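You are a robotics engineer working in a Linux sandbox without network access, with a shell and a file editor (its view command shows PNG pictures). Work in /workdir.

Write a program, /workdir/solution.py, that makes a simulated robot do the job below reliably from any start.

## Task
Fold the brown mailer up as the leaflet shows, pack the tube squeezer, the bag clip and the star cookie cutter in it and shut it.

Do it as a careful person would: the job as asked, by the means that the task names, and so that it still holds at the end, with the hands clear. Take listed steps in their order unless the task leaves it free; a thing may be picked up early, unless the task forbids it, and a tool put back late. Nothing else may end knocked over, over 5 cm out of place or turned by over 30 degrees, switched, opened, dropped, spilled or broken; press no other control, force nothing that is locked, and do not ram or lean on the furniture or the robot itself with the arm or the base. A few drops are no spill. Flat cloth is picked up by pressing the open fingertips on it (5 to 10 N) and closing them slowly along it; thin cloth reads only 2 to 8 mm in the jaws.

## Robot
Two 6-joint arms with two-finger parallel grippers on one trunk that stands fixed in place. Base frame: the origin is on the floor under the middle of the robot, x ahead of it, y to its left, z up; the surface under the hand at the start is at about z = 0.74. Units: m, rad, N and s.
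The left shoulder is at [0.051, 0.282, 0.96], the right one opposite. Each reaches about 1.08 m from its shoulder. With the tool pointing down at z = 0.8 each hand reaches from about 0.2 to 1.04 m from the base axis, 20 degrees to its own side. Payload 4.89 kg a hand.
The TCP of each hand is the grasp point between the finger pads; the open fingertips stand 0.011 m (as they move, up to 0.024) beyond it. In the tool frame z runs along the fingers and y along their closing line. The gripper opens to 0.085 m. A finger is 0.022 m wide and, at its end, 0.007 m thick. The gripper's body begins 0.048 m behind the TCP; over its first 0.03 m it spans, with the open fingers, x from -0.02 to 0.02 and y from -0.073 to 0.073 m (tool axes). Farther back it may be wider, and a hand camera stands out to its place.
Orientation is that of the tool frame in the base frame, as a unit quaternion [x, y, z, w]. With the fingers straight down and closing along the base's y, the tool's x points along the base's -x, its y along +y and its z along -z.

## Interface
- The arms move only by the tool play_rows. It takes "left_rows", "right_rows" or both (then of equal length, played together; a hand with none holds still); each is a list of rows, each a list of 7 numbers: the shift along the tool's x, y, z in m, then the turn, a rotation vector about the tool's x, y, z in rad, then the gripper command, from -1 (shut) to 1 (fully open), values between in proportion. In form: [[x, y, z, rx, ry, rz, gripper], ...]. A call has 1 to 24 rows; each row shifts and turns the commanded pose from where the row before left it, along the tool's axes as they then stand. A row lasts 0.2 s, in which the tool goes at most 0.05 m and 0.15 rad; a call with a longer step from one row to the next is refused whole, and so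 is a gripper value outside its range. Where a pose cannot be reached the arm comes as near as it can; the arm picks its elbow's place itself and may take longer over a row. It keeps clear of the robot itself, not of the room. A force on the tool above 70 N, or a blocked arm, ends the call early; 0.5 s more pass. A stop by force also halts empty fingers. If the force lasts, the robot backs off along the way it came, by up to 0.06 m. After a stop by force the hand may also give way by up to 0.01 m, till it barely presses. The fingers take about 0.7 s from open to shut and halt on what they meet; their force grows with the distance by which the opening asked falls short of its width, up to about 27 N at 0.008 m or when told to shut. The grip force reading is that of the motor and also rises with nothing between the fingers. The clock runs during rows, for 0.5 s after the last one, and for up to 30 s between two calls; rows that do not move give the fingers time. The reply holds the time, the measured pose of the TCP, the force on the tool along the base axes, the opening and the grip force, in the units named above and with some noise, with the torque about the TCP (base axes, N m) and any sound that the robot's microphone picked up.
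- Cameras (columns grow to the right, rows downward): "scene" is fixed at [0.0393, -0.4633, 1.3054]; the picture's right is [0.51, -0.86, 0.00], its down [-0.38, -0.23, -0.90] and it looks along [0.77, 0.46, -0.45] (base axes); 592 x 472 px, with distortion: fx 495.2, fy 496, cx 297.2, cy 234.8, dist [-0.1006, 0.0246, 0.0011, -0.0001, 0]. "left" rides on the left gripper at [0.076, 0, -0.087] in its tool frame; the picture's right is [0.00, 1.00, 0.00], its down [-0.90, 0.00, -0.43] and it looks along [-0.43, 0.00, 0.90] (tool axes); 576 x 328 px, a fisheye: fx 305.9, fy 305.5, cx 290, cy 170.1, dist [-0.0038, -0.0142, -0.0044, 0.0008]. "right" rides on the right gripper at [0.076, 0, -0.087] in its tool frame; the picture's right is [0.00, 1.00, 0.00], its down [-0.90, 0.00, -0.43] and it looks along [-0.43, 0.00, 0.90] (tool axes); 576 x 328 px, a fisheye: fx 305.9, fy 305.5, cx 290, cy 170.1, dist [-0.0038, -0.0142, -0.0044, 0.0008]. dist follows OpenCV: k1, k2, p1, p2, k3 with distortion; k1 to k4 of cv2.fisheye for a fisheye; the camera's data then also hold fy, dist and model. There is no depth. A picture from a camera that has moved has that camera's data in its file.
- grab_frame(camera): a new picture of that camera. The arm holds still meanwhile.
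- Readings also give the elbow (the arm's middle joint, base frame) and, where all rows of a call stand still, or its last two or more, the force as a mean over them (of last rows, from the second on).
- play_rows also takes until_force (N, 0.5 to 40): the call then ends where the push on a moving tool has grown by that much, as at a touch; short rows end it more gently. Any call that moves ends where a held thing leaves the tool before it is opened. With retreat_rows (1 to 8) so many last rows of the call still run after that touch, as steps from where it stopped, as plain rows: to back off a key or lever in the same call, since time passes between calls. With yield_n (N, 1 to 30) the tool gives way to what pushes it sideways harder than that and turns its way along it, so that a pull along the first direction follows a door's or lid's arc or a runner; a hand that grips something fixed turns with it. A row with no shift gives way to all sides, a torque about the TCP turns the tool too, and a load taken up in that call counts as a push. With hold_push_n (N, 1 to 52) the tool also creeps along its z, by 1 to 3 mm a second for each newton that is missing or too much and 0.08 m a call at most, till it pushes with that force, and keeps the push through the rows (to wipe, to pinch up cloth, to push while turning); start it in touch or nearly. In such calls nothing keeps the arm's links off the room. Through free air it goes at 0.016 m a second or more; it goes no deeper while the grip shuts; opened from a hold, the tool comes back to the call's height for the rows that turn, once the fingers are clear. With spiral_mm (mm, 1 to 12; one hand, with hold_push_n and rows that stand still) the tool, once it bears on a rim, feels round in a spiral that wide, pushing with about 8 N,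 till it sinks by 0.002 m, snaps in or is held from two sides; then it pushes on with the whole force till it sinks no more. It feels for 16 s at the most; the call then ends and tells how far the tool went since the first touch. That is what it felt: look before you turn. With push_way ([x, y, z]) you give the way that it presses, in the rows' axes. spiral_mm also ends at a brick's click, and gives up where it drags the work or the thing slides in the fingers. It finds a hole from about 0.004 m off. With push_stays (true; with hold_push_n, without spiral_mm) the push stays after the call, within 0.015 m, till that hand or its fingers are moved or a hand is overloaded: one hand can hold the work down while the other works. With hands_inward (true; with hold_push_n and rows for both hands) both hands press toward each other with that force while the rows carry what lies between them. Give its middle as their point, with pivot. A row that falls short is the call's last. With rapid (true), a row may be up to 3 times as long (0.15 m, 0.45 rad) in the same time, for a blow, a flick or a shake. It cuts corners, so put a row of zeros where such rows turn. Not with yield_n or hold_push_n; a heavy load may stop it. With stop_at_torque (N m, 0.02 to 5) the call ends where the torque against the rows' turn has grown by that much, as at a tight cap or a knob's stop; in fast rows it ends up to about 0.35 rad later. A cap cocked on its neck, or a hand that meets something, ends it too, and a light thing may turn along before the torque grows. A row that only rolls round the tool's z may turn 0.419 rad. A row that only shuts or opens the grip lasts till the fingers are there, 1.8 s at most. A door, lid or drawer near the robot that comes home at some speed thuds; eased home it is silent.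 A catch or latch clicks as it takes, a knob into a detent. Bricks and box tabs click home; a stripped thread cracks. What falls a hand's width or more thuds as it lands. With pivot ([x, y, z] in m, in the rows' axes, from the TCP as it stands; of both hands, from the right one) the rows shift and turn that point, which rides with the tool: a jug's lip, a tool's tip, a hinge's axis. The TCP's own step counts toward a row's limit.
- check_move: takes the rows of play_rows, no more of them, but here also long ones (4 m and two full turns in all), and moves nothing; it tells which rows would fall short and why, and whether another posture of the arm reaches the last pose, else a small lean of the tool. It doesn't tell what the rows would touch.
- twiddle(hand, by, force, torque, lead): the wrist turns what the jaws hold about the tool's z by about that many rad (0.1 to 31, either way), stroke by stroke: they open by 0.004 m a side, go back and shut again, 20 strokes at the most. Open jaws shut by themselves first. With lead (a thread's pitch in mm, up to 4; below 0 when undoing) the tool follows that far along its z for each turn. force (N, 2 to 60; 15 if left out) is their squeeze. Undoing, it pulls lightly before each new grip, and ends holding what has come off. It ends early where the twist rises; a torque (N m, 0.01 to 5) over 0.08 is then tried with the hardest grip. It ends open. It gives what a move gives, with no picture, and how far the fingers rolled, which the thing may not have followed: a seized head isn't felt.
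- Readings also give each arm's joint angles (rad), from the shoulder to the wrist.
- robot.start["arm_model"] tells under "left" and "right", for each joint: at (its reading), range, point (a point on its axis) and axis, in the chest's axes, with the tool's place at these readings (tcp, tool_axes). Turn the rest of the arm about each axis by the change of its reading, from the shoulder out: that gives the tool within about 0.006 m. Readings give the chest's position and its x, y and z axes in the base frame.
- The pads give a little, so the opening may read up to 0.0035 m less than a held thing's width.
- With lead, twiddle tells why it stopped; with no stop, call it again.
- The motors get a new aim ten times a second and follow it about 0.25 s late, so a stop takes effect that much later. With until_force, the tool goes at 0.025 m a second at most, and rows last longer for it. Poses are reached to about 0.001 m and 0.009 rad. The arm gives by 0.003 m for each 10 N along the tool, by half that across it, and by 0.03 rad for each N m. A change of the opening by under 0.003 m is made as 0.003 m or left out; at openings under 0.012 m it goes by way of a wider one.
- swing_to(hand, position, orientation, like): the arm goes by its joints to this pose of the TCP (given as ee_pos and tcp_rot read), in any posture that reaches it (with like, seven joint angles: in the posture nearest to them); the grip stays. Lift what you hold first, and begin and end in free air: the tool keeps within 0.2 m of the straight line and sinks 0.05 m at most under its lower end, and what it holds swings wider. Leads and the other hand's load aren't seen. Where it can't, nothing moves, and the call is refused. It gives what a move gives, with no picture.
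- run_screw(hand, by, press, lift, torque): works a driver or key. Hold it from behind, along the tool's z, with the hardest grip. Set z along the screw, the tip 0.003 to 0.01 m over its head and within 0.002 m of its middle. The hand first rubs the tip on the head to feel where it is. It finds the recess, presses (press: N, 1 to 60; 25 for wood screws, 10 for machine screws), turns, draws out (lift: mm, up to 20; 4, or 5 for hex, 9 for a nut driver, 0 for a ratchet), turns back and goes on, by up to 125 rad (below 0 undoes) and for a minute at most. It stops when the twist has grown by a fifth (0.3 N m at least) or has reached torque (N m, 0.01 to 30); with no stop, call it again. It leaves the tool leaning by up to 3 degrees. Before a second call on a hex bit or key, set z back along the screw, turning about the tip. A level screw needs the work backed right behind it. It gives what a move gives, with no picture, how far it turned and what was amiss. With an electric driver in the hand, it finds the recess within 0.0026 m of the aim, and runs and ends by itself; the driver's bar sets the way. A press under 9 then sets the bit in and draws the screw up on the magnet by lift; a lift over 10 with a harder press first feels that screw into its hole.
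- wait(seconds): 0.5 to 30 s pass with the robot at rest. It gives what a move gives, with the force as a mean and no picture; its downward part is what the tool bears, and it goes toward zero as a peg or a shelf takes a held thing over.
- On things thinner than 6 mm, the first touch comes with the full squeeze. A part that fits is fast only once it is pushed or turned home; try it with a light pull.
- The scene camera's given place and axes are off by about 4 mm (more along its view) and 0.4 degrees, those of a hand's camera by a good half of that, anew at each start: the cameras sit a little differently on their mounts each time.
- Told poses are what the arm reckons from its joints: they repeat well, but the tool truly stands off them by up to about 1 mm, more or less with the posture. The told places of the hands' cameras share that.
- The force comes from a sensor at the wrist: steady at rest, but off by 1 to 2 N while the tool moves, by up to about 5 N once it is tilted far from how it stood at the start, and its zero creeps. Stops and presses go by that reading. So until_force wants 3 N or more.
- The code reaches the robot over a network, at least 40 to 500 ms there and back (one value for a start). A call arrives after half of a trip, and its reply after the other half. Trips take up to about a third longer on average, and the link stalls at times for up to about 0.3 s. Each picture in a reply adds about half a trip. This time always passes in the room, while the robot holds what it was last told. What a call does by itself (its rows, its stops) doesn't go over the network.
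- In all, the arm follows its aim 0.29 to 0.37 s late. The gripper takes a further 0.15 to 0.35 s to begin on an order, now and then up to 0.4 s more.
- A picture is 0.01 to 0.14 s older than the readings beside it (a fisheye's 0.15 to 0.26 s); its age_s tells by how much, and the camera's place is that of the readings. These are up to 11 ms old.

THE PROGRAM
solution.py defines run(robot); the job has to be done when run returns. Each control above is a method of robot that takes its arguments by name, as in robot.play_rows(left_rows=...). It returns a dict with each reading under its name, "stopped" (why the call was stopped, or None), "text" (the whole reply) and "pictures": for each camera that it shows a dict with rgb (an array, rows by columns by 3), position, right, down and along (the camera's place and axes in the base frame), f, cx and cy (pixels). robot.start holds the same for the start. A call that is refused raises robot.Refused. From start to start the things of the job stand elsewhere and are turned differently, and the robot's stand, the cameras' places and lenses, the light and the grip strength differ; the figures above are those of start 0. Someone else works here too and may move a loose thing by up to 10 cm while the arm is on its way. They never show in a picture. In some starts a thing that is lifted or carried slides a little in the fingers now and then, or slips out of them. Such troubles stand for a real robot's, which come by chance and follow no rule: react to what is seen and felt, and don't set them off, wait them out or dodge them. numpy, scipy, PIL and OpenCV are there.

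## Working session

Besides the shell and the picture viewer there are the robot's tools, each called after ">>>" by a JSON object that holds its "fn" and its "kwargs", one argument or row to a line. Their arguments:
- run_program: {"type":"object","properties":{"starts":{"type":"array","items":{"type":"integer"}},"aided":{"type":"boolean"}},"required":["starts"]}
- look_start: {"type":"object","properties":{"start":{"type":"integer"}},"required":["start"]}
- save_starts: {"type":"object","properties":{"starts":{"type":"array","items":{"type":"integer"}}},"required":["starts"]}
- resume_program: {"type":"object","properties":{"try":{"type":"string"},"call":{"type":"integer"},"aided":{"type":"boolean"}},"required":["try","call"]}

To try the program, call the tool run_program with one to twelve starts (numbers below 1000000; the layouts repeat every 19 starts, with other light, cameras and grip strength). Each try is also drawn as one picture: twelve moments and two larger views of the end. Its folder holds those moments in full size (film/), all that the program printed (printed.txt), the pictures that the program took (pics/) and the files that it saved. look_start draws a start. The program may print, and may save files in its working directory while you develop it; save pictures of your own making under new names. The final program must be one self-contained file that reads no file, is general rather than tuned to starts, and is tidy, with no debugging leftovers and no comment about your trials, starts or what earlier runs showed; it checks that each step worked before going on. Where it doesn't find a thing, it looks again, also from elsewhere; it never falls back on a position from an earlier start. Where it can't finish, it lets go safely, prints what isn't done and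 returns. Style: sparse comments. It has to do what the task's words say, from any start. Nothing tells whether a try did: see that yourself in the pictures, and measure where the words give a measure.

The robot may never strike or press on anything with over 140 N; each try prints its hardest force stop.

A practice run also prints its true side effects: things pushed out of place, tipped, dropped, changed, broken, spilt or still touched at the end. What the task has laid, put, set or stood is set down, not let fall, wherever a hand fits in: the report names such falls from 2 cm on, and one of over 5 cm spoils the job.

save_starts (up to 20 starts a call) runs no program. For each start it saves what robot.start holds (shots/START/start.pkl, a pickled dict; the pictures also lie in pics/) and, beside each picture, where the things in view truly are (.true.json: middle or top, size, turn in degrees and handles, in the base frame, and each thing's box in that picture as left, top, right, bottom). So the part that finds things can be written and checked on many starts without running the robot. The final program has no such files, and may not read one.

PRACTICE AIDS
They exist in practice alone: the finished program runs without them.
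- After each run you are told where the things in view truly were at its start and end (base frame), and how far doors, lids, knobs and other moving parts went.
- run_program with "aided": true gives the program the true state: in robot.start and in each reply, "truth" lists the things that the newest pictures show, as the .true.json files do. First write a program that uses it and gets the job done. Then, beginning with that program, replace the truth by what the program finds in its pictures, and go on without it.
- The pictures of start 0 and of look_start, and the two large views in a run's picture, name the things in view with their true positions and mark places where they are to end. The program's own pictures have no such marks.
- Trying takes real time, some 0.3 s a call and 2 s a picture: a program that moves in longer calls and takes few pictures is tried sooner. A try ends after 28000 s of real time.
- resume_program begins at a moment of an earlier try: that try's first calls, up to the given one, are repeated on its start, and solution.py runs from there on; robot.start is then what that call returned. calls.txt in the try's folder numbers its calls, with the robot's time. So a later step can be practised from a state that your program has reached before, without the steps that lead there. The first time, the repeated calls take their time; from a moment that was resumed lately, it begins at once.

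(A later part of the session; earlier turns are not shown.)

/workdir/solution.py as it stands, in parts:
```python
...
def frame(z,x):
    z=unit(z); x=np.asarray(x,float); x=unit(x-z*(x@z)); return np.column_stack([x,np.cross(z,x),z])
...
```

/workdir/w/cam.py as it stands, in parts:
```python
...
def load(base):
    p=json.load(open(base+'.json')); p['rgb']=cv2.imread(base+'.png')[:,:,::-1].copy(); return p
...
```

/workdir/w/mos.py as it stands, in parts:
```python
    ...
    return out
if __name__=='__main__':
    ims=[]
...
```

View /workdir/w/a.png

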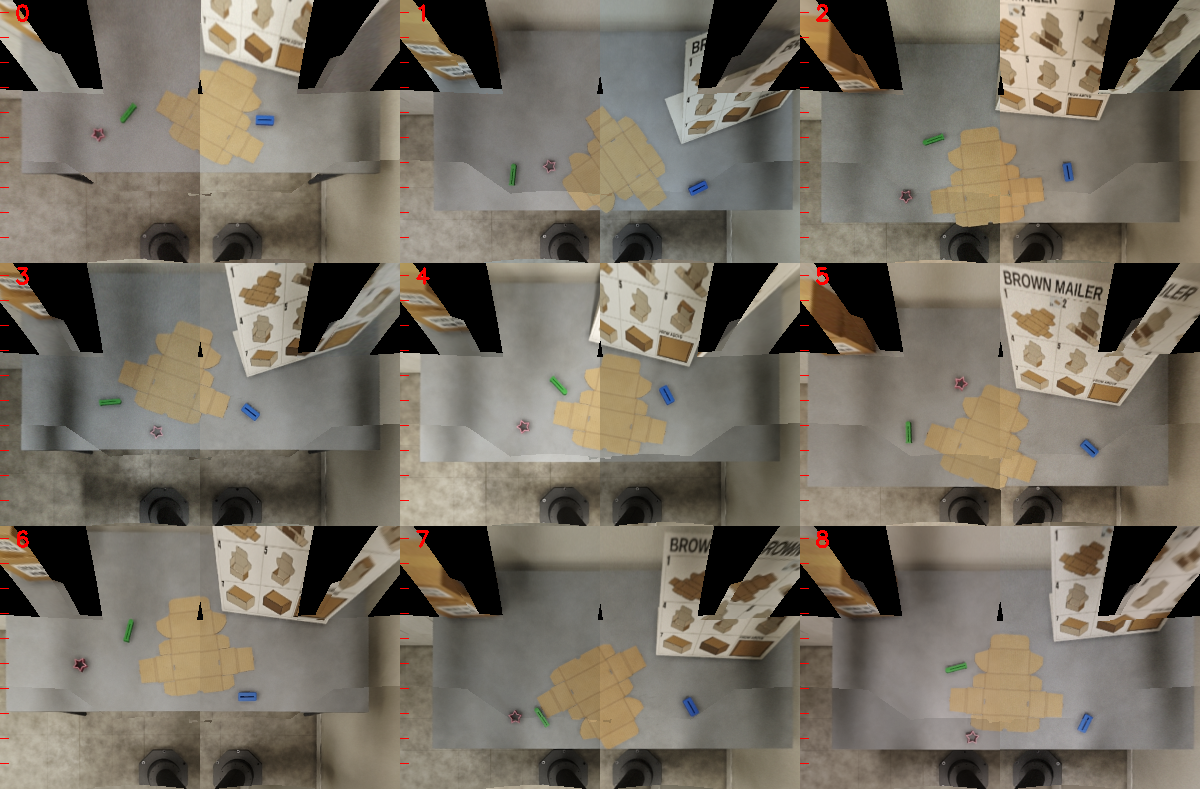

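```bash
cd /workdir; mkdir -p src; cat > src/10_rig.py <<'E'
import cv2
import numpy as np
from scipy.spatial.transform import Rotation

HANDS = ("left", "right")
OTHER = {"left": "right", "right": "left"}
SIDE = {"left": 1, "right": -1}
EX, EY, EZ = np.eye(3)
OPEN = 85.0


class Failed(Exception):
    pass


def vec(*v):
    return np.array(v, float)


def unit(v):
    return np.asarray(v, float) / np.linalg.norm(v)


def sin(deg):
    return np.sin(np.radians(deg))


def cos(deg):
    return np.cos(np.radians(deg))


def wrap(deg, span=360):
    return (deg + span / 2) % span - span / 2


def turn(axis, deg):
    return Rotation.from_rotvec(np.radians(deg) * np.asarray(axis, float)).as_matrix()


def aim(way, camera):
    """Tool axes with the fingers along `way` and the hand camera on the side of `camera`."""
    z = unit(way)
    x = unit(camera - z * (camera @ z))
    return np.column_stack([x, np.cross(z, x), z])


def down(camera, lean=EX, deg=0):
    """Fingers down, the wrist leaning toward `lean`."""
    return turn(np.cross(EZ, unit(lean)), deg) @ aim(-EZ, camera)


def finger_length(width):
    """How far the fingertips stand beyond the TCP at this opening."""
    return np.sqrt(57.5 ** 2 - (width / 2 - 5.5) ** 2) - 33


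class Frame:
    """A place on the table top; all lengths are in mm and all angles in degrees."""

    def __init__(self, origin, yaw):
        self.origin, self.yaw, self.axes = vec(*origin), yaw, turn(EZ, yaw)

    def out(self, p):
        return np.asarray(p, float) @ self.axes.T + self.origin

    def into(self, p):
        return (np.asarray(p, float) - self.origin) @ self.axes


class Arms:
    """Moves the fingertips through poses (point, axes, opening) that are given in `frame`."""

    def __init__(self, robot):
        self.robot, self.last = robot, robot.start
        self.frame = Frame((0, 0, 740), 0)
        self.goal = {h: self.measured(h) for h in HANDS}
        self.width = {h: min(self.opening(h), OPEN) for h in HANDS}
        self.heard = ""

    def opening(self, hand):
        return 1000 * self.last[hand + "_gripper_width"]

    def measured(self, hand):
        return 1000 * vec(*self.last[hand + "_ee_pos"]), Rotation.from_quat(self.last[hand + "_tcp_rot"]).as_matrix()

    def pose(self, hand):
        tcp, axes = self.goal[hand]
        tip = tcp + axes[:, 2] * finger_length(self.width[hand])
        return self.frame.into(tip), self.frame.axes.T @ axes, self.width[hand]

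    def tip(self, hand):
        tcp, axes = self.measured(hand)
        return self.frame.into(tcp + axes[:, 2] * finger_length(min(self.opening(hand), OPEN)))

    def force(self, hand):
        return vec(*self.last.get(hand + "_mean force", self.last[hand + "_contact_force"])) @ self.frame.axes

    def _split(self, hand, axes):
        """Lean and roll of the tool, the roll within what the wrist can do."""
        axes = self.frame.axes @ axes
        swing = Rotation.align_vectors([axes[:, 2]], [-EZ])[0]
        x = -swing.inv().apply(axes[:, 0])
        middle = -20 * SIDE[hand]
        roll = middle + wrap(np.degrees(np.arctan2(x[1], x[0])) - middle)
        return vec(*swing.as_rotvec()[:2], np.radians(roll))

    def _tcp(self, state):
        axes = Rotation.from_rotvec([*state[3:5], 0]).as_matrix() @ turn(EZ, np.degrees(state[5])) @ down(-EX)
        return self.frame.out(state[:3]) - axes[:, 2] * finger_length(state[6]), axes, state[6]

    def _steps(self, paths, step):
        states = {}
        for hand, path in paths.items():
            states[hand] = []
            for p, axes, *width in [self.pose(hand)] + path:
                states[hand].append(vec(*p, *self._split(hand, axes), *(width or states[hand][-1][6:])))
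        steps = {hand: [] for hand in paths}
        for i in range(max(len(path) for path in paths.values())):
            legs = {h: (s[min(i, len(s) - 1)], s[min(i + 1, len(s) - 1)]) for h, s in states.items()}
            count = 1
            for a, b in legs.values():
                d = b - a
                angle = np.linalg.norm(d[3:5]) + abs(d[5])
                count = max(count, (np.linalg.norm(d[:3]) + 24 * angle) / step, angle / 0.14, abs(d[6]) / 20)
            count = int(np.ceil(count - 1e-6))
            for hand, (a, b) in legs.items():
                steps[hand] += [self._tcp(a + (b - a) * k / count) for k in range(1, count + 1)]
        return steps

    def move(self, paths, step=40, rest=2, **options):
        """Plays a pose or a list of poses for each hand, then rests; returns why it stopped early, or None."""
        steps = self._steps({h: p if isinstance(p, list) else [p] for h, p in paths.items()}, step)
        steps = {h: s + s[-1:] * rest for h, s in steps.items()}
        total = len(next(iter(steps.values())))
        for part in np.array_split(np.arange(total), -(-total // 24)):
            rows = {}
            for hand in steps:
                rows[hand + "_rows"] = []
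                for i in part:
                    (p, axes), (q, new_axes, width) = self.goal[hand], steps[hand][i]
                    spin = Rotation.from_matrix(axes.T @ new_axes).as_rotvec()
                    grip = np.clip(2 * width / OPEN - 1, -1, 1)
                    rows[hand + "_rows"].append([float(x) for x in (*((q - p) @ axes / 1000), *spin, grip)])
                    self.goal[hand], self.width[hand] = (q, new_axes), width
            self.take(self.robot.play_rows(**rows, **options))
            for hand in steps:
                off = np.linalg.norm(self.measured(hand)[0] - self.goal[hand][0])
                if self.last["stopped"] or off > 3 + 0.5 * np.linalg.norm(self.force(hand)):
                    self.goal[hand] = self.measured(hand)
            if self.last["stopped"]:
                return self.last["stopped"]
        return None

    def take(self, reply):
        self.last = reply
        self.heard += reply["text"]

    def shift(self, hand, by, width=None, **options):
        p, axes, now = self.pose(hand)
        return self.move({hand: (p + by, axes, now if width is None else width)}, **options)

    def wait(self, seconds):
        self.take(self.robot.wait(seconds=seconds))

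    def picture(self, hand):
        self.take(self.robot.grab_frame(camera=hand))
        return self.last["pictures"][hand]
E
cat > src/80_debug.py <<'E'


import pickle, time
np.set_printoptions(precision=1, suppress=True, linewidth=200)
TRUE = {}
def _note(r):
    for t in r.get('truth', []):
        TRUE[t['name'].replace('brown mailer ', '')] = dict(t, at=r['time_s'])
_take = Arms.take
def _dtake(s, r):
    _take(s, r); _note(r)
    ex = [l for l in r['text'].split('\n') if l and not l.startswith(('time_s', 'left_', 'right_', 'chest', 'left joints', 'right joints', 'head pan', 'picture', 'camera'))]
    if ex and 'pictures' not in r or ex and not r['pictures']: print('  NOTE', round(r['time_s']), [e[:150].replace('the force on the tool changed by as much as was asked', 'touch') for e in ex])
Arms.take = _dtake
def true_frame(a):
    m = TRUE['brown mailer']; return Frame((1000 * m['centre'][0], 1000 * m['centre'][1], a.frame.origin[2]), m['yaw'])
def snap(a, c='scene'):
    a.take(a.robot.grab_frame(camera=c))
def rep(a, tag='', parts=(), hands=HANDS):
    o = f"{tag} t={a.last['time_s']:.0f}"
    for h in hands: o += f" {h[0]}:{a.tip(h)} F{a.force(h)} w{a.opening(h):.1f}"
    for p in parts:
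        t = TRUE.get(p, {}); fresh = t.get('at') == a.last['time_s']
        if p == 'box':
            f = true_frame(a); o += f" box{a.frame.into(f.origin)[:2]}{wrap(f.yaw - a.frame.yaw):.0f}" + ('' if TRUE['brown mailer']['at'] == a.last['time_s'] else '?')
        else: o += f" {''.join(w[0] for w in p.split())}={t.get('now')}{'' if fresh else '?'}"
    print(o)
E
cat > mk.sh <<'E'
#!/bin/bash
cd /workdir; cat "$@" > solution.py; python3 -m py_compile solution.py && echo built
E
chmod +x mk.sh
cat > src/x1.py <<'E'

def run(robot):
    a=Arms(robot); _note(robot.start); snap(a); a.frame=true_frame(a)
    h='left'
    def trial(p,cam,depth,moves):
        a.frame=true_frame(a); R=down(cam); p=vec(*p)
        a.move({h:(p+40*EZ,R,85)}); a.move({h:(p+6*EZ,R,85)}); rep(a,'above',(),(h,))
        a.move({h:(p-depth*EZ,R,85)},step=3); rep(a,'pressed',['box'],(h,))
        for d,yaw in moves:
            a.move({h:(p-depth*EZ+vec(*d,0),turn(EZ,yaw)@R,85)},step=6); rep(a,f'to {d} {yaw}',['box'],(h,)); print('   T',a.last[h+'_torque'])
        a.shift(h,40*EZ); rep(a,'up',['box'],(h,))
    a.move({'right':(vec(300,-50,250),down(-EY),85)})
    trial((0,0,3),-EY,3,[((0,-20),0),((-20,-20),0),((-20,-20),20),((-20,-20),0),((0,0),0)])
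    trial((0,0,3),-EY,8,[((0,-20),0),((0,-20),20),((0,0),0)])
    trial((-193,0,3),-EX,3,[((0,-20),0),((0,-20),-20),((0,0),0)])
    trial((0,83,3),-EY,3,[((0,-20),0),((0,-20),20),((0,0),0)])
E
./mk.sh src/10_rig.py src/80_debug.py src/x1.py
```

```text
built
```

>>> {"fn": "run_program", "kwargs": {
  "starts": [4],
  "aided": true
}}

```text
start 4: the program crashed; ended at 0 s after 1 calls; force stops 0; side effects: none; picture: runs/016_start4/film.png
truly, at the start (base frame, m): brown mailer middle [0.616, -0.037, 0.741], turned -101.0 degrees; tube squeezer middle [0.724, -0.266, 0.748], turned 28.0 degrees; brown mailer inside top [0.62, -0.038, 0.743], turned -101.0 degrees; bag clip middle [0.76, 0.167, 0.748], turned 44.0 degrees; star cookie cutter middle [0.602, 0.307, 0.748], turned 109.0 degrees; brown mailer right inner wall middle [0.58, -0.228, 0.741], turned to -0.0 degrees (shut 90.0, open 0.0); brown mailer right wall top middle [0.586, -0.194, 0.741], turned to -0.0 degrees (shut 90.0, open 0.0); brown mailer right front ear middle [0.515, -0.133, 0.741], turned to -0.0 degrees (shut 90.0, open 0.0); brown mailer right outer wall middle [0.593, -0.16, 0.741], turned to -0.0 degrees (shut 90.0, open 0.0); brown mailer left inner wall middle [0.653, 0.153, 0.741], turned to -0.0 degrees (shut 90.0, open 0.0); brown mailer right back ear middle [0.675, -0.163, 0.741], turned to 0.0 degrees (shut 90.0, open 0.0); brown mailer left wall top middle [0.647, 0.119, 0.741], turned to -0.0 degrees (shut 90.0, open 0.0); brown mailer left front ear middle [0.558, 0.088, 0.741], turned to -0.0 degrees (shut 90.0, open 0.0); brown mailer left outer wall middle [0.64, 0.085, 0.741], turned to -0.0 degrees (shut 90.0, open 0.0); brown mailer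 front wall middle [0.535, -0.022, 0.741], turned to 0.0 degrees (shut 90.0, open 0.0); brown mailer left back ear middle [0.718, 0.058, 0.741], turned to 0.0 degrees (shut 90.0, open 0.0)
truly, at the end (base frame, m): brown mailer middle [0.616, -0.037, 0.741], turned -101.0 degrees; tube squeezer middle [0.724, -0.266, 0.748], turned 28.0 degrees; brown mailer inside top [0.62, -0.038, 0.743], turned -101.0 degrees; bag clip middle [0.76, 0.167, 0.748], turned 44.0 degrees; star cookie cutter middle [0.602, 0.307, 0.748], turned 109.0 degrees; brown mailer right inner wall middle [0.58, -0.228, 0.741], turned to -0.0 degrees (shut 90.0, open 0.0); brown mailer right wall top middle [0.586, -0.194, 0.741], turned to -0.0 degrees (shut 90.0, open 0.0); brown mailer right front ear middle [0.515, -0.133, 0.741], turned to -0.0 degrees (shut 90.0, open 0.0); brown mailer right outer wall middle [0.593, -0.16, 0.741], turned to -0.0 degrees (shut 90.0, open 0.0); brown mailer left inner wall middle [0.653, 0.153, 0.741], turned to -0.0 degrees (shut 90.0, open 0.0); brown mailer right back ear middle [0.675, -0.163, 0.741], turned to 0.0 degrees (shut 90.0, open 0.0); brown mailer left wall top middle [0.647, 0.119, 0.741], turned to -0.0 degrees (shut 90.0, open 0.0); brown mailer left front ear middle [0.558, 0.088, 0.741], turned to -0.0 degrees (shut 90.0, open 0.0); brown mailer left outer wall middle [0.64, 0.085, 0.741], turned to -0.0 degrees (shut 90.0, open 0.0); brown mailer front wall middle [0.535, -0.022, 0.741], turned to 0.0 degrees (shut 90.0, open 0.0); brown mailer left back ear middle [0.718, 0.058, 0.741], turned to 0.0 degrees (shut 90.0, open 0.0)
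truly, parts that move: brown mailer right inner wall turns from 90 (shut) to 0 (open) degrees: -0 at the start, -0 to -0 on the way, -0 at the end; brown mailer right wall top turns from 90 (shut) to 0 (open) degrees: -0 at the start, -0 to -0 on the way, -0 at the end; brown mailer right front ear turns from 90 (shut) to 0 (open) degrees: -0 at the start, -0 to -0 on the way, -0 at the end; brown mailer right outer wall turns from 90 (shut) to 0 (open) degrees: -0 at the start, -0 to -0 on the way, -0 at the end; brown mailer left inner wall turns from 90 (shut) to 0 (open) degrees: -0 at the start, -0 to -0 on the way, -0 at the end; brown mailer right back ear turns from 90 (shut) to 0 (open) degrees: 0 at the start, 0 to 0 on the way, 0 at the end; brown mailer left wall top turns from 90 (shut) to 0 (open) degrees: -0 at the start, -0 to -0 on the way, -0 at the end; brown mailer left front ear turns from 90 (shut) to 0 (open) degrees: -0 at the start, -0 to -0 on the way, -0 at the end
Traceback (most recent call last):
  File "solution.py", line 197, in run
    a=Arms(robot); _note(robot.start); snap(a); a.frame=true_frame(a)
                                       ~~~~^^^
  File "solution.py", line 185, in snap
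    a.take(a.robot.grab_frame(camera=c))
    ~~~~~~^^^^^^^^^^^^^^^^^^^^^^^^^^^^^^
  File "solution.py", line 178, in _dtake
    _take(s, r); _note(r)
                 ~~~~~^^^
  File "solution.py", line 175, in _note
    TRUE[t['name'].replace('brown mailer ', '')] = dict(t, at=r['time_s'])
                                                              ~^^^^^^^^^^
KeyError: 'time_s'
```

```bash
cd /workdir; python3 - <<'E'
import re
s=open('src/10_rig.py').read()
s=s.replace('''        self.take(self.robot.grab_frame(camera=hand))
        return self.last["pictures"][hand]''','''        return self.robot.grab_frame(camera=hand)["pictures"][hand]''')
open('src/10_rig.py','w').write(s)
s=open('src/80_debug.py').read()
s=s.replace("dict(t, at=r['time_s'])","dict(t, at=r.get('time_s', NOW[0]))").replace("TRUE = {}","TRUE = {}; NOW = [0]").replace("    _take(s, r); _note(r)\n","    _take(s, r); NOW[0] = r['time_s']; _note(r)\n")
s=s.replace("    a.take(a.robot.grab_frame(camera=c))","    r = a.robot.grab_frame(camera=c); _note(r); return r['pictures'][c]")
open('src/80_debug.py','w').write(s)
E
cat > w/mock.py <<'E'
"""kinematic stand-in: python3 w/mock.py START [x y yaw]"""
import sys,pickle,json,runpy,numpy as np
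from scipy.spatial.transform import Rotation as Rot
class Mock:
    class Refused(Exception): pass
    def __init__(s,n,box=None):
        s.start=pickle.load(open(f'/workdir/shots/{n}/start.pkl','rb')); T={}
        for c in ('scene','left','right'):
            for t in json.load(open(f'/workdir/shots/{n}/pics/000_{c}.true.json'))['things']: T[t['name']]=t
        if box: T['brown mailer'].update(centre=[box[0],box[1],.741],yaw=box[2])
        s.T=T; s.start['truth']=list(T.values()); s.M=s.start['arm_model']; s.t=0; s.calls=0
        s.q={h:np.array(s.M[h]['at']) for h in('left','right')}; s.w={h:.085 for h in s.q}
        s.p={h:(np.array(s.start[h+'_ee_pos']),Rot.from_quat(s.start[h+'_tcp_rot']).as_matrix()) for h in s.q}
        s.said=set()
    def fk(s,h,q):
        m=s.M[h]; R=np.eye(3); t=np.array([0,0,.96]); J=[]; pts=[]
        for i in(0,1,3,4,5,6):
            a=R@np.array(m['axis'][i]); p=R@np.array(m['point'][i])+t; J.append((a,p)); pts.append(p)
            Q=Rot.from_rotvec(a/np.linalg.norm(a)*(q[i]-m['at'][i])).as_matrix(); R=Q@R; t=Q@(t-p)+p
        P=R@np.array(m['tcp'])+t
        return P,R@np.array(m['tool_axes']).T,np.array([[*np.cross(a,P-p),*a] for a,p in J]).T,pts
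    def ik(s,h):
        q=s.q[h].copy(); P,R=s.p[h]; lim=np.array(s.M[h]['range'])
        for _ in range(20):
            p,r,J,pts=s.fk(h,q); e=np.r_[P-p,Rot.from_matrix(R@r.T).as_rotvec()]
            if np.abs(e).max()<2e-4: break
            q[[0,1,3,4,5,6]]+=np.clip(np.linalg.solve(J.T@J+1e-5*np.eye(6),J.T@e),-.2,.2); q=np.clip(q,lim[:,0],lim[:,1])
        s.q[h]=q
        if np.abs(e).max()>2e-3: s.warn(f'{h} falls short {np.round(e,3)} q={np.round(q,2)}',h+'short')
        if abs(np.sin(q[5]))<.25: s.warn(f'{h} wrist near singular q={np.round(q,2)}',h+'sing')
        return pts,p,r
    def warn(s,t,k):
        if (k,s.calls) not in s.said: s.said.add((k,s.calls)); print(f'  !! call {s.calls} t={s.t:.0f}: {t}')
    def spheres(s,h,pts,p,r):
        o=[(p+r[:,2]*.015+r[:,1]*k*s.w[h]/2,.012) for k in(-1,1)]+[(p-r[:,2]*.06+r[:,1]*k*.045,.022) for k in(-1,0,1)]
        o+=[(p-r[:,2]*d,.042) for d in(.1,.13,.16)]+[(p+r@[.076,0,-.1],.025)]
        o+=[(pts[5]-r[:,2]*d,.05) for d in(.0,.05,.1,.12)]+[(pts[4],.055),(pts[3],.06)]
        o+=[(pts[3]+(pts[2]-pts[3])*k,.05) for k in np.linspace(0,1,6)]
        return np.array([c for c,_ in o]),np.array([k for _,k in o])
    def reply(s):
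        r=dict(stopped=None,text='',time_s=s.t,pictures={},truth=list(s.T.values()))
        for h in s.q:
            r[h+'_ee_pos']=list(s.p[h][0]); r[h+'_tcp_rot']=list(Rot.from_matrix(s.p[h][1]).as_quat())
            r[h+'_contact_force']=[0,0,0]; r[h+'_torque']=[0,0,0]; r[h+'_gripper_width']=s.w[h]; r[h+'_finger_force']=0; r[h+'_joint angles']=list(s.q[h])
        return r
    def play_rows(s,left_rows=None,right_rows=None,**k):
        R={h:r for h,r in(('left',left_rows),('right',right_rows)) if r}; n={len(r) for r in R.values()}; s.calls+=1
        assert len(n)==1 and 1<=min(n)<=24,n
        for i in range(min(n)):
            for h,rows in R.items():
                r=np.array(rows[i]); assert np.linalg.norm(r[:3])<=.05 and np.linalg.norm(r[3:6])<=.15 and abs(r[6])<=1,r
                p,Q=s.p[h]; s.p[h]=(p+Q@r[:3],Q@Rot.from_rotvec(r[3:6]).as_matrix()); s.w[h]=(r[6]+1)*.0425
            (c,k1),(d,k2)=[s.spheres(h,*s.ik(h)) for h in s.q]
            g=np.linalg.norm(c[:,None]-d[None],axis=-1)-k1[:,None]-k2[None]
            if g.min()<.015: s.warn(f'arms {g.min():.3f} {np.unravel_index(g.argmin(),g.shape)}','arms')
            for cc,kk,h in((c,k1,'left'),(d,k2,'right')):
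                z=(cc[:,2]-kk)[2:]
                if z.min()<.745: s.warn(f'{h} low {z.min():.3f} part {z.argmin()+2}','low')
            s.t+=.2
        s.t+=.8
        return s.reply()
    def wait(s,seconds): s.t+=seconds; s.calls+=1; return s.reply()
    def grab_frame(s,camera): s.calls+=1; return dict(stopped=None,text='',pictures={camera:s.start['pictures'][camera]},truth=list(s.T.values()))
if __name__=='__main__':
    m=Mock(int(sys.argv[1]),[float(x) for x in sys.argv[2:5]] or None)
    runpy.run_path('/workdir/solution.py')['run'](m); print('mock done t=%.0f calls=%d'%(m.t,m.calls))
E
./mk.sh src/10_rig.py src/80_debug.py src/x1.py; python3 w/mock.py 4 | grep -e '!!' -e mock -e Error
```

```text
built
mock done t=60 calls=32
```

>>> {"fn": "run_program", "kwargs": {
  "starts": [4],
  "aided": true
}}

```text
start 4: the program ran to its end; ended at 62 s after 32 calls; force stops 0; side effects: none; picture: runs/017_start4/film.png
truly, at the start (base frame, m): brown mailer middle [0.616, -0.037, 0.741], turned -101.0 degrees; tube squeezer middle [0.724, -0.266, 0.748], turned 28.0 degrees; brown mailer inside top [0.62, -0.038, 0.743], turned -101.0 degrees; bag clip middle [0.76, 0.167, 0.748], turned 44.0 degrees; star cookie cutter middle [0.602, 0.307, 0.748], turned 109.0 degrees; brown mailer right inner wall middle [0.58, -0.228, 0.741], turned to -0.0 degrees (shut 90.0, open 0.0); brown mailer right wall top middle [0.586, -0.194, 0.741], turned to -0.0 degrees (shut 90.0, open 0.0); brown mailer right front ear middle [0.515, -0.133, 0.741], turned to -0.0 degrees (shut 90.0, open 0.0); brown mailer right outer wall middle [0.593, -0.16, 0.741], turned to -0.0 degrees (shut 90.0, open 0.0); brown mailer left inner wall middle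 [0.653, 0.153, 0.741], turned to -0.0 degrees (shut 90.0, open 0.0); brown mailer right back ear middle [0.675, -0.163, 0.741], turned to 0.0 degrees (shut 90.0, open 0.0); brown mailer left wall top middle [0.647, 0.119, 0.741], turned to -0.0 degrees (shut 90.0, open 0.0); brown mailer left front ear middle [0.558, 0.088, 0.741], turned to -0.0 degrees (shut 90.0, open 0.0); brown mailer left outer wall middle [0.64, 0.085, 0.741], turned to -0.0 degrees (shut 90.0, open 0.0); brown mailer front wall middle [0.535, -0.022, 0.741], turned to 0.0 degrees (shut 90.0, open 0.0); brown mailer left back ear middle [0.718, 0.058, 0.741], turned to 0.0 degrees (shut 90.0, open 0.0)
truly, at the end (base frame, m): brown mailer middle [0.6, -0.033, 0.741], turned -106.0 degrees; tube squeezer middle [0.724, -0.266, 0.748], turned 28.0 degrees; brown mailer inside top [0.604, -0.034, 0.743], turned -106.0 degrees; bag clip middle [0.76, 0.167, 0.748], turned 44.0 degrees; star cookie cutter middle [0.602, 0.307, 0.748], turned 109.0 degrees; brown mailer back wall middle [0.68, -0.055, 0.741], turned to -0.0 degrees (shut 90.0, open 0.0); brown mailer lid middle [0.758, -0.078, 0.742], turned to 0.0 degrees (shut 90.0, open 0.0); brown mailer left back ear middle [0.709, 0.053, 0.742], turned to 0.1 degrees (shut 90.0, open 0.0); brown mailer right back ear middle [0.647, -0.163, 0.742], turned to 0.4 degrees (shut 90.0, open 0.0); brown mailer left lid wing middle [0.787, 0.023, 0.742], turned to 0.3 degrees (shut 90.0, open 0.0); brown mailer right lid wing middle [0.729, -0.179, 0.742], turned to 0.3 degrees (shut 90.0, open 0.0); brown mailer tuck flap middle [0.833, -0.099, 0.742], turned to -0.0 degrees (shut 90.0, open 0.0); brown mailer left outer wall middle [0.634,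 0.088, 0.742], turned to 0.0 degrees (shut 90.0, open 0.0); brown mailer right outer wall middle [0.566, -0.153, 0.742], turned to 0.1 degrees (shut 90.0, open 0.0); brown mailer front wall middle [0.52, -0.01, 0.742], turned to 0.2 degrees (shut 90.0, open 0.0); brown mailer left wall top middle [0.644, 0.121, 0.742], turned to -0.1 degrees (shut 90.0, open 0.0)
truly, parts that move: brown mailer right inner wall turns from 90 (shut) to 0 (open) degrees: -0 at the start, -0 to -0 on the way, 0 at the end; brown mailer right wall top turns from 90 (shut) to 0 (open) degrees: -0 at the start, -0 to -0 on the way, 0 at the end; brown mailer right front ear turns from 90 (shut) to 0 (open) degrees: -0 at the start, -0 to 0.1 on the way, 0.1 at the end; brown mailer right outer wall turns from 90 (shut) to 0 (open) degrees: -0 at the start, -0 to 0.1 on the way, 0.1 at the end; brown mailer left inner wall turns from 90 (shut) to 0 (open) degrees: -0 at the start, -0 to 0.2 on the way, 0.2 at the end; brown mailer right back ear turns from 90 (shut) to 0 (open) degrees: 0 at the start, 0 to 0.4 on the way, 0.4 at the end; brown mailer left wall top turns from 90 (shut) to 0 (open) degrees: -0 at the start, -0.2 to -0 on the way, -0.1 at the end; brown mailer left front ear turns from 90 (shut) to 0 (open) degrees: -0 at the start, -0 to 0.4 on the way, 0.4 at the end
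above t=7 l:[-0.6 -0.5  9.6] F[0.7 0.2 0. ] w85.0
pressed t=9 l:[-0.3 -0.4  2.5] F[ 0.1 -1.4  5.2] w85.0 box[0. 0.]0
to (0, -20) 0 t=11 l:[ -0.3 -20.    2.5] F[0.6 1.8 5.1] w85.4 box[  0.5 -13.1]1
   T [0.15, -0.01, -0.02]
to (-20, -20) 0 t=13 l:[-19.5 -20.6   2.3] F[ 2.8 -1.9  4.8] w86.2 box[ -9.7 -13.1]0
   T [0.01, -0.18, 0.02]
to (-20, -20) 20 t=15 l:[-20.1 -19.8   2.4] F[ 0.7 -0.2  5.4] w85.4 box[ -9.7 -13.1]1
   T [0.02, -0.12, -0.15]
to (-20, -20) 0 t=16 l:[-20.2 -20.1   2.4] F[ 1.1 -0.5  5.9] w85.4 box[-10.7 -13.3]0
   T [0.16, -0.1, 0.16]
to (0, 0) 0 t=19 l:[-0.8 -0.7  2.3] F[-1.5 -3.1  7.2] w85.4 box[-0.2  1. ]0
   T [0.11, -0.1, 0.05]
up t=20 l:[-0.4 -0.4 40.2] F[ 0.4 -0.7 -0.4] w85.0 box[-0.2  1. ]0
above t=23 l:[-0.4 -0.2  9.3] F[ 0.8 -0.6  0.2] w85.0
pressed t=25 l:[-0.2  0.1  2.3] F[-1.4 -5.3 15.3] w85.4 box[0. 0.]0
to (0, -20) 0 t=27 l:[  0.2 -17.3   0.9] F[-0.2  3.9 11.6] w87.4 box[  0.3 -17.3]0
   T [0.06, -0.07, -0.02]
to (0, -20) 20 t=29 l:[  0.2 -19.2  -0. ] F[-1.   1.   9.7] w88.1 box[  0.3 -17.3]0
   T [0.16, 0.01, -0.22]
to (0, 0) 0 t=31 l:[ 0.5 -0.3 -0.8] F[ 1.  -1.6  9.7] w88.1 box[-0.6 -7.3]-4
   T [0.07, 0.0, 0.17]
  NOTE 32 ['stopped in row 3 (left hand): the held thing left the tool; the commanded pose is now the measured one']
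up t=32 l:[-0.  -0.5 35.2] F[ 0.5 -1.3  0.4] w85.0 box[-0.6 -7.3]-4
above t=37 l:[-192.6   -0.2    8.6] F[0.3 0.1 0.5] w85.0
pressed t=39 l:[-192.5   -0.     2.7] F[ 0.2 -1.2  4.5] w85.0 box[0. 0.]0
to (0, -20) 0 t=41 l:[-192.6  -19.4    2.4] F[1.1 2.1 6.2] w85.4 box[  1.  -15.3]1
   T [0.03, -0.12, 0.04]
to (0, -20) -20 t=43 l:[-192.7  -19.7    2.4] F[ 0.9 -0.6  7.3] w85.4 box[ -1.6 -48.1]-8
   T [0.1, -0.03, 0.17]
to (0, 0) 0 t=46 l:[-193.1   -1.1    2. ] F[-0.9 -1.5  6.2] w85.4 box[ 3.4 -1.2]2
   T [0.22, 0.32, -0.09]
up t=47 l:[-193.3   -0.4   40. ] F[ 1.1 -0.9 -0.1] w85.0 box[ 3.4 -1.2]2
above t=52 l:[ 0.2 82.7  8.1] F[ 0.9 -0.2  0.7] w85.0
pressed t=54 l:[ 0.2 82.7  2.5] F[-0.4 -2.4  7.5] w85.4 box[0. 0.]0
to (0, -20) 0 t=56 l:[ 0.3 64.3  2.3] F[0.9 2.6 6. ] w85.0 box[  0.5 -15.3]1
   T [0.24, 0.01, -0.01]
to (0, -20) 20 t=58 l:[ 0.3 63.7  2.2] F[0.3 0.4 6.9] w85.0 box[  4.  -17.5]2
   T [0.23, -0.03, -0.16]
to (0, 0) 0 t=60 l:[ 0.8 82.5  2.5] F[ 1.1 -2.7  7.3] w85.4 box[-3.1 -8.9]-3
   T [0.1, -0.11, 0.13]
up t=62 l:[ 0.1 82.3 39. ] F[ 0.7 -0.6 -0.3] w85.0 box[-3.1 -8.9]-3
```

```bash
cd /workdir; cat > src/x1.py <<'E'

def run(robot):
    a=Arms(robot); _note(robot.start); snap(a); a.frame=true_frame(a)
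    h='left'; C=vec(0,46,0)
    def trial(p,cam,w,depth,yaws,step=8):
        a.frame=true_frame(a); R=down(cam); p=vec(*p)
        a.move({h:[(p+40*EZ,R,w),(p+6*EZ,R,w)]}); rep(a,'above',(),(h,))
        a.move({h:(p-depth*EZ,R,w)},step=3); rep(a,'pressed',['box'],(h,))
        y0=0
        for yaw in yaws:
            a.move({h:[(C+turn(EZ,y)@(p-depth*EZ-C),turn(EZ,y)@R,w) for y in np.linspace(y0,yaw,7)[1:]]},step=step); y0=yaw
            rep(a,f'to {yaw} want {(C-turn(EZ,yaw)@C)[:2]}',['box'],(h,))
        a.shift(h,40*EZ); rep(a,'up',['box'],(h,))
    a.move({'right':(vec(300,-50,250),down(-EY),85)})
    trial((-125,0,3),-EX,70,5,[30,0])
    trial((-193,0,3),-EX,70,5,[30,0])
    trial((-193,0,3),-EX,70,9,[30,0],20)
    trial((-125,0,3),-EX,70,9,[30,0],20)
E
./mk.sh src/10_rig.py src/80_debug.py src/x1.py; python3 w/mock.py 4 | grep -e '!!' -e mock -e Error
```

```text
built
mock done t=51 calls=22
```

>>> {"fn": "run_program", "kwargs": {
  "starts": [4],
  "aided": true
}}

```text
start 4: the program ran to its end; ended at 55 s after 22 calls; force stops 0; side effects: none; picture: runs/018_start4/film.png
truly, at the start (base frame, m): brown mailer middle [0.616, -0.037, 0.741], turned -101.0 degrees; tube squeezer middle [0.724, -0.266, 0.748], turned 28.0 degrees; brown mailer inside top [0.62, -0.038, 0.743], turned -101.0 degrees; bag clip middle [0.76, 0.167, 0.748], turned 44.0 degrees; star cookie cutter middle [0.602, 0.307, 0.748], turned 109.0 degrees; brown mailer right inner wall middle [0.58, -0.228, 0.741], turned to -0.0 degrees (shut 90.0, open 0.0); brown mailer right wall top middle [0.586, -0.194, 0.741], turned to -0.0 degrees (shut 90.0, open 0.0); brown mailer right front ear middle [0.515, -0.133, 0.741], turned to -0.0 degrees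 (shut 90.0, open 0.0); brown mailer right outer wall middle [0.593, -0.16, 0.741], turned to -0.0 degrees (shut 90.0, open 0.0); brown mailer left inner wall middle [0.653, 0.153, 0.741], turned to -0.0 degrees (shut 90.0, open 0.0); brown mailer right back ear middle [0.675, -0.163, 0.741], turned to 0.0 degrees (shut 90.0, open 0.0); brown mailer left wall top middle [0.647, 0.119, 0.741], turned to -0.0 degrees (shut 90.0, open 0.0); brown mailer left front ear middle [0.558, 0.088, 0.741], turned to -0.0 degrees (shut 90.0, open 0.0); brown mailer left outer wall middle [0.64, 0.085, 0.741], turned to -0.0 degrees (shut 90.0, open 0.0); brown mailer front wall middle [0.535, -0.022, 0.741], turned to 0.0 degrees (shut 90.0, open 0.0); brown mailer left back ear middle [0.718, 0.058, 0.741], turned to 0.0 degrees (shut 90.0, open 0.0)
truly, at the end (base frame, m): brown mailer middle [0.637, -0.03, 0.742], turned -103.0 degrees; tube squeezer middle [0.747, -0.265, 0.748], turned 29.0 degrees; brown mailer inside top [0.641, -0.031, 0.743], turned -103.0 degrees; bag clip middle [0.76, 0.167, 0.748], turned 44.0 degrees; star cookie cutter middle [0.602, 0.307, 0.748], turned 109.0 degrees; brown mailer left outer wall middle [0.665, 0.092, 0.741], turned to -0.0 degrees (shut 90.0, open 0.0); brown mailer left wall top middle [0.673, 0.126, 0.742], turned to 1.2 degrees (shut 90.0, open 0.0); brown mailer left inner wall middle [0.681, 0.159, 0.742], turned to 0.1 degrees (shut 90.0, open 0.0); brown mailer left back ear middle [0.742, 0.061, 0.742], turned to 0.2 degrees (shut 90.0, open 0.0); brown mailer left front ear middle [0.583, 0.098, 0.742], turned to 0.2 degrees (shut 90.0, open 0.0); brown mailer back wall middle [0.718, -0.049, 0.742], turned to 0.0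 degrees (shut 90.0, open 0.0); brown mailer front wall middle [0.556, -0.011, 0.742], turned to 0.3 degrees (shut 90.0, open 0.0); brown mailer left lid wing middle [0.821, 0.035, 0.742], turned to 0.1 degrees (shut 90.0, open 0.0); brown mailer lid middle [0.797, -0.068, 0.742], turned to -0.0 degrees (shut 90.0, open 0.0); brown mailer right back ear middle [0.691, -0.158, 0.742], turned to 0.1 degrees (shut 90.0, open 0.0); brown mailer right outer wall middle [0.609, -0.152, 0.741], turned to -0.0 degrees (shut 90.0, open 0.0)
truly, parts that move: brown mailer right inner wall turns from 90 (shut) to 0 (open) degrees: -0 at the start, -0 to -0 on the way, 0 at the end; brown mailer right wall top turns from 90 (shut) to 0 (open) degrees: -0 at the start, -0 to -0 on the way, 0 at the end; brown mailer right front ear turns from 90 (shut) to 0 (open) degrees: -0 at the start, -0 to -0 on the way, 0 at the end; brown mailer right outer wall turns from 90 (shut) to 0 (open) degrees: -0 at the start, -0 to -0 on the way, -0 at the end; brown mailer left inner wall turns from 90 (shut) to 0 (open) degrees: -0 at the start, -0 to 0.3 on the way, 0.1 at the end; brown mailer right back ear turns from 90 (shut) to 0 (open) degrees: 0 at the start, 0 to 0.1 on the way, 0.1 at the end; brown mailer left wall top turns from 90 (shut) to 0 (open) degrees: -0 at the start, -0.2 to 1.4 on the way, 1.2 at the end; brown mailer left front ear turns from 90 (shut) to 0 (open) degrees: -0 at the start, -0 to 0.2 on the way, 0.2 at the end
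above t=6 l:[-125.4   -0.4    9.1] F[ 0.9 -0.1 -0. ] w70.6
pressed t=8 l:[-125.2   -0.3    2.6] F[ 0.3 -1.7 10.9] w71.8 box[0. 0.]0
to 30 want [23.   6.2] t=12 l:[-86.6 -54.8   2.4] F[-1.4  1.9  8.2] w72.2 box[20.8 -2.1]20
  NOTE 16 ['stopped in row 14 (left hand): the held thing left the tool; the commanded pose is now the measured one']
to 0 want [0. 0.] t=16 l:[-124.8   -1.     2.5] F[ 3.7 -4.1 11.9] w69.4 box[-2.  -5.5]-1
up t=17 l:[-124.8   -1.2   41.3] F[ 0.5 -0.7 -0.2] w69.0 box[-2.  -5.5]-1
above t=19 l:[-193.2   -0.2    7.6] F[-0.2  0.2 -0.1] w69.0
pressed t=21 l:[-192.9    0.8    2.2] F[-0.6 -2.3 13.3] w71.4 box[0. 0.]0
to 30 want [23.   6.2] t=26 l:[-145.   -86.8    1.6] F[-2.   3.5  9.8] w71.0 box[22.2 -3.5]21
to 0 want [0. 0.] t=31 l:[-192.7   -0.5    0.4] F[ 2.9 -5.6 10.2] w71.8 box[ 0.3 22.6]3
up t=33 l:[-193.1    1.1   36.3] F[ 0.8 -1.   0.3] w69.0 box[ 0.3 22.6]3
above t=34 l:[-193.3    0.7    7.8] F[ 1.1 -0.4  0.4] w69.0
pressed t=37 l:[-193.3    1.5    2. ] F[-1.9 -3.6 19.4] w71.8 box[0. 0.]0
  NOTE 39 ['stopped in row 7 (left hand): the held thing left the tool; the commanded pose is now the measured one']
to 30 want [23.   6.2] t=39 l:[-146.   -86.2    1.3] F[-0.2 -0.6  2.9] w70.6 box[21.6 -8.7]18
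to 0 want [0. 0.] t=42 l:[-191.8   -0.6   -0.1] F[ 4.2 -6.9 17. ] w72.9 box[-3.  12.7]0
up t=44 l:[-193.3    0.7   32.1] F[ 0.8 -0.5  0.1] w69.0 box[-4.2 13.5]-1
above t=46 l:[-124.8    0.4    7. ] F[0.9 0.1 0.6] w69.0
pressed t=48 l:[-124.7    1.2    2.2] F[ 1.2 -2.2 18.2] w71.8 box[0. 0.]0
to 30 want [23.   6.2] t=51 l:[-86.1 -52.7   2. ] F[-3.   3.5 16.5] w72.5 box[20.8 -8.5]17
to 0 want [0. 0.] t=54 l:[-122.8    0.1    1.8] F[ 4.8 -5.7 19.9] w72.2 box[ -4.2 -10.9]-3
  NOTE 55 ['stopped in row 3 (left hand): the held thing left the tool; the commanded pose is now the measured one']
up t=55 l:[-125.1    1.2   31.7] F[ 0.7 -0.7  0.1] w68.6 box[ -5.2 -11.1]-3
```

```bash
cd /workdir; python3 - <<'E'
import json,pickle
for i in range(10,19):
    T={}
    for c in ['scene','left','right']:
        for t in json.load(open(f'shots/{i}/pics/000_{c}.true.json'))['things']: T[t['name']]=t
    d=pickle.load(open(f'shots/{i}/start.pkl','rb'))
    print(i,[ (*T[n]['centre'][:2],T[n]['yaw']) if n in T else None for n in ['brown mailer','tube squeezer','bag clip','star cookie cutter']],d['pictures']['scene']['position'].round(2))
E
python3 - <<'E'
import cv2,numpy as np
ims=[cv2.resize(cv2.imread(f'/workdir/shots/{n}/pics/000_scene.png'),(444,354)) for n in range(10,19)]
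cv2.imwrite('/workdir/w/a.png',np.vstack([np.hstack(ims[i:i+3]) for i in(0,3,6)]))
E
```

```text
10 [(0.528, 0.024, -97.0), (0.598, -0.262, -103.0), (0.601, 0.336, -73.0), (0.688, 0.19, -95.0)] [0.16 0.8  1.18]
11 [(0.731, -0.002, -70.0), (0.733, -0.471, -116.0), (0.812, 0.244, -11.0), (0.672, 0.323, -69.0)] [0.23 1.49 1.42]
12 [(0.67, -0.006, -9.0), (0.583, -0.348, -159.0), (0.635, 0.315, 16.0), (0.488, 0.187, -64.0)] [0.29 0.83 1.1 ]
13 [(0.702, -0.001, -162.0), (0.602, -0.3, -56.0), (0.795, 0.231, -60.0), (0.684, 0.215, 73.0)] [-0.07  0.91  1.28]
14 [(0.5, -0.061, -141.0), (0.458, -0.422, 104.0), (0.661, 0.201, 145.0), (0.466, 0.251, -73.0)] [0.26 0.78 1.14]
15 [(0.812, 0.021, 104.0), (0.576, -0.439, 58.0), (0.748, 0.333, -84.0), (0.564, 0.279, 115.0)] [0.06 1.07 1.25]
16 [(0.652, 0.1, -69.0), (0.598, -0.244, 96.0), (0.532, 0.409, 154.0), (0.636, 0.385, 50.0)] [-0.29  0.83  1.41]
17 [(0.657, 0.11, -62.0), (0.621, -0.107, 29.0), (0.657, 0.408, -126.0), (0.509, 0.404, 161.0)] [0.25 0.93 1.08]
18 [(0.735, 0.143, 49.0), (0.71, -0.164, 0.0), (0.721, 0.436, -168.0), (0.764, 0.368, 7.0)] [0.33 0.81 1.25]
```

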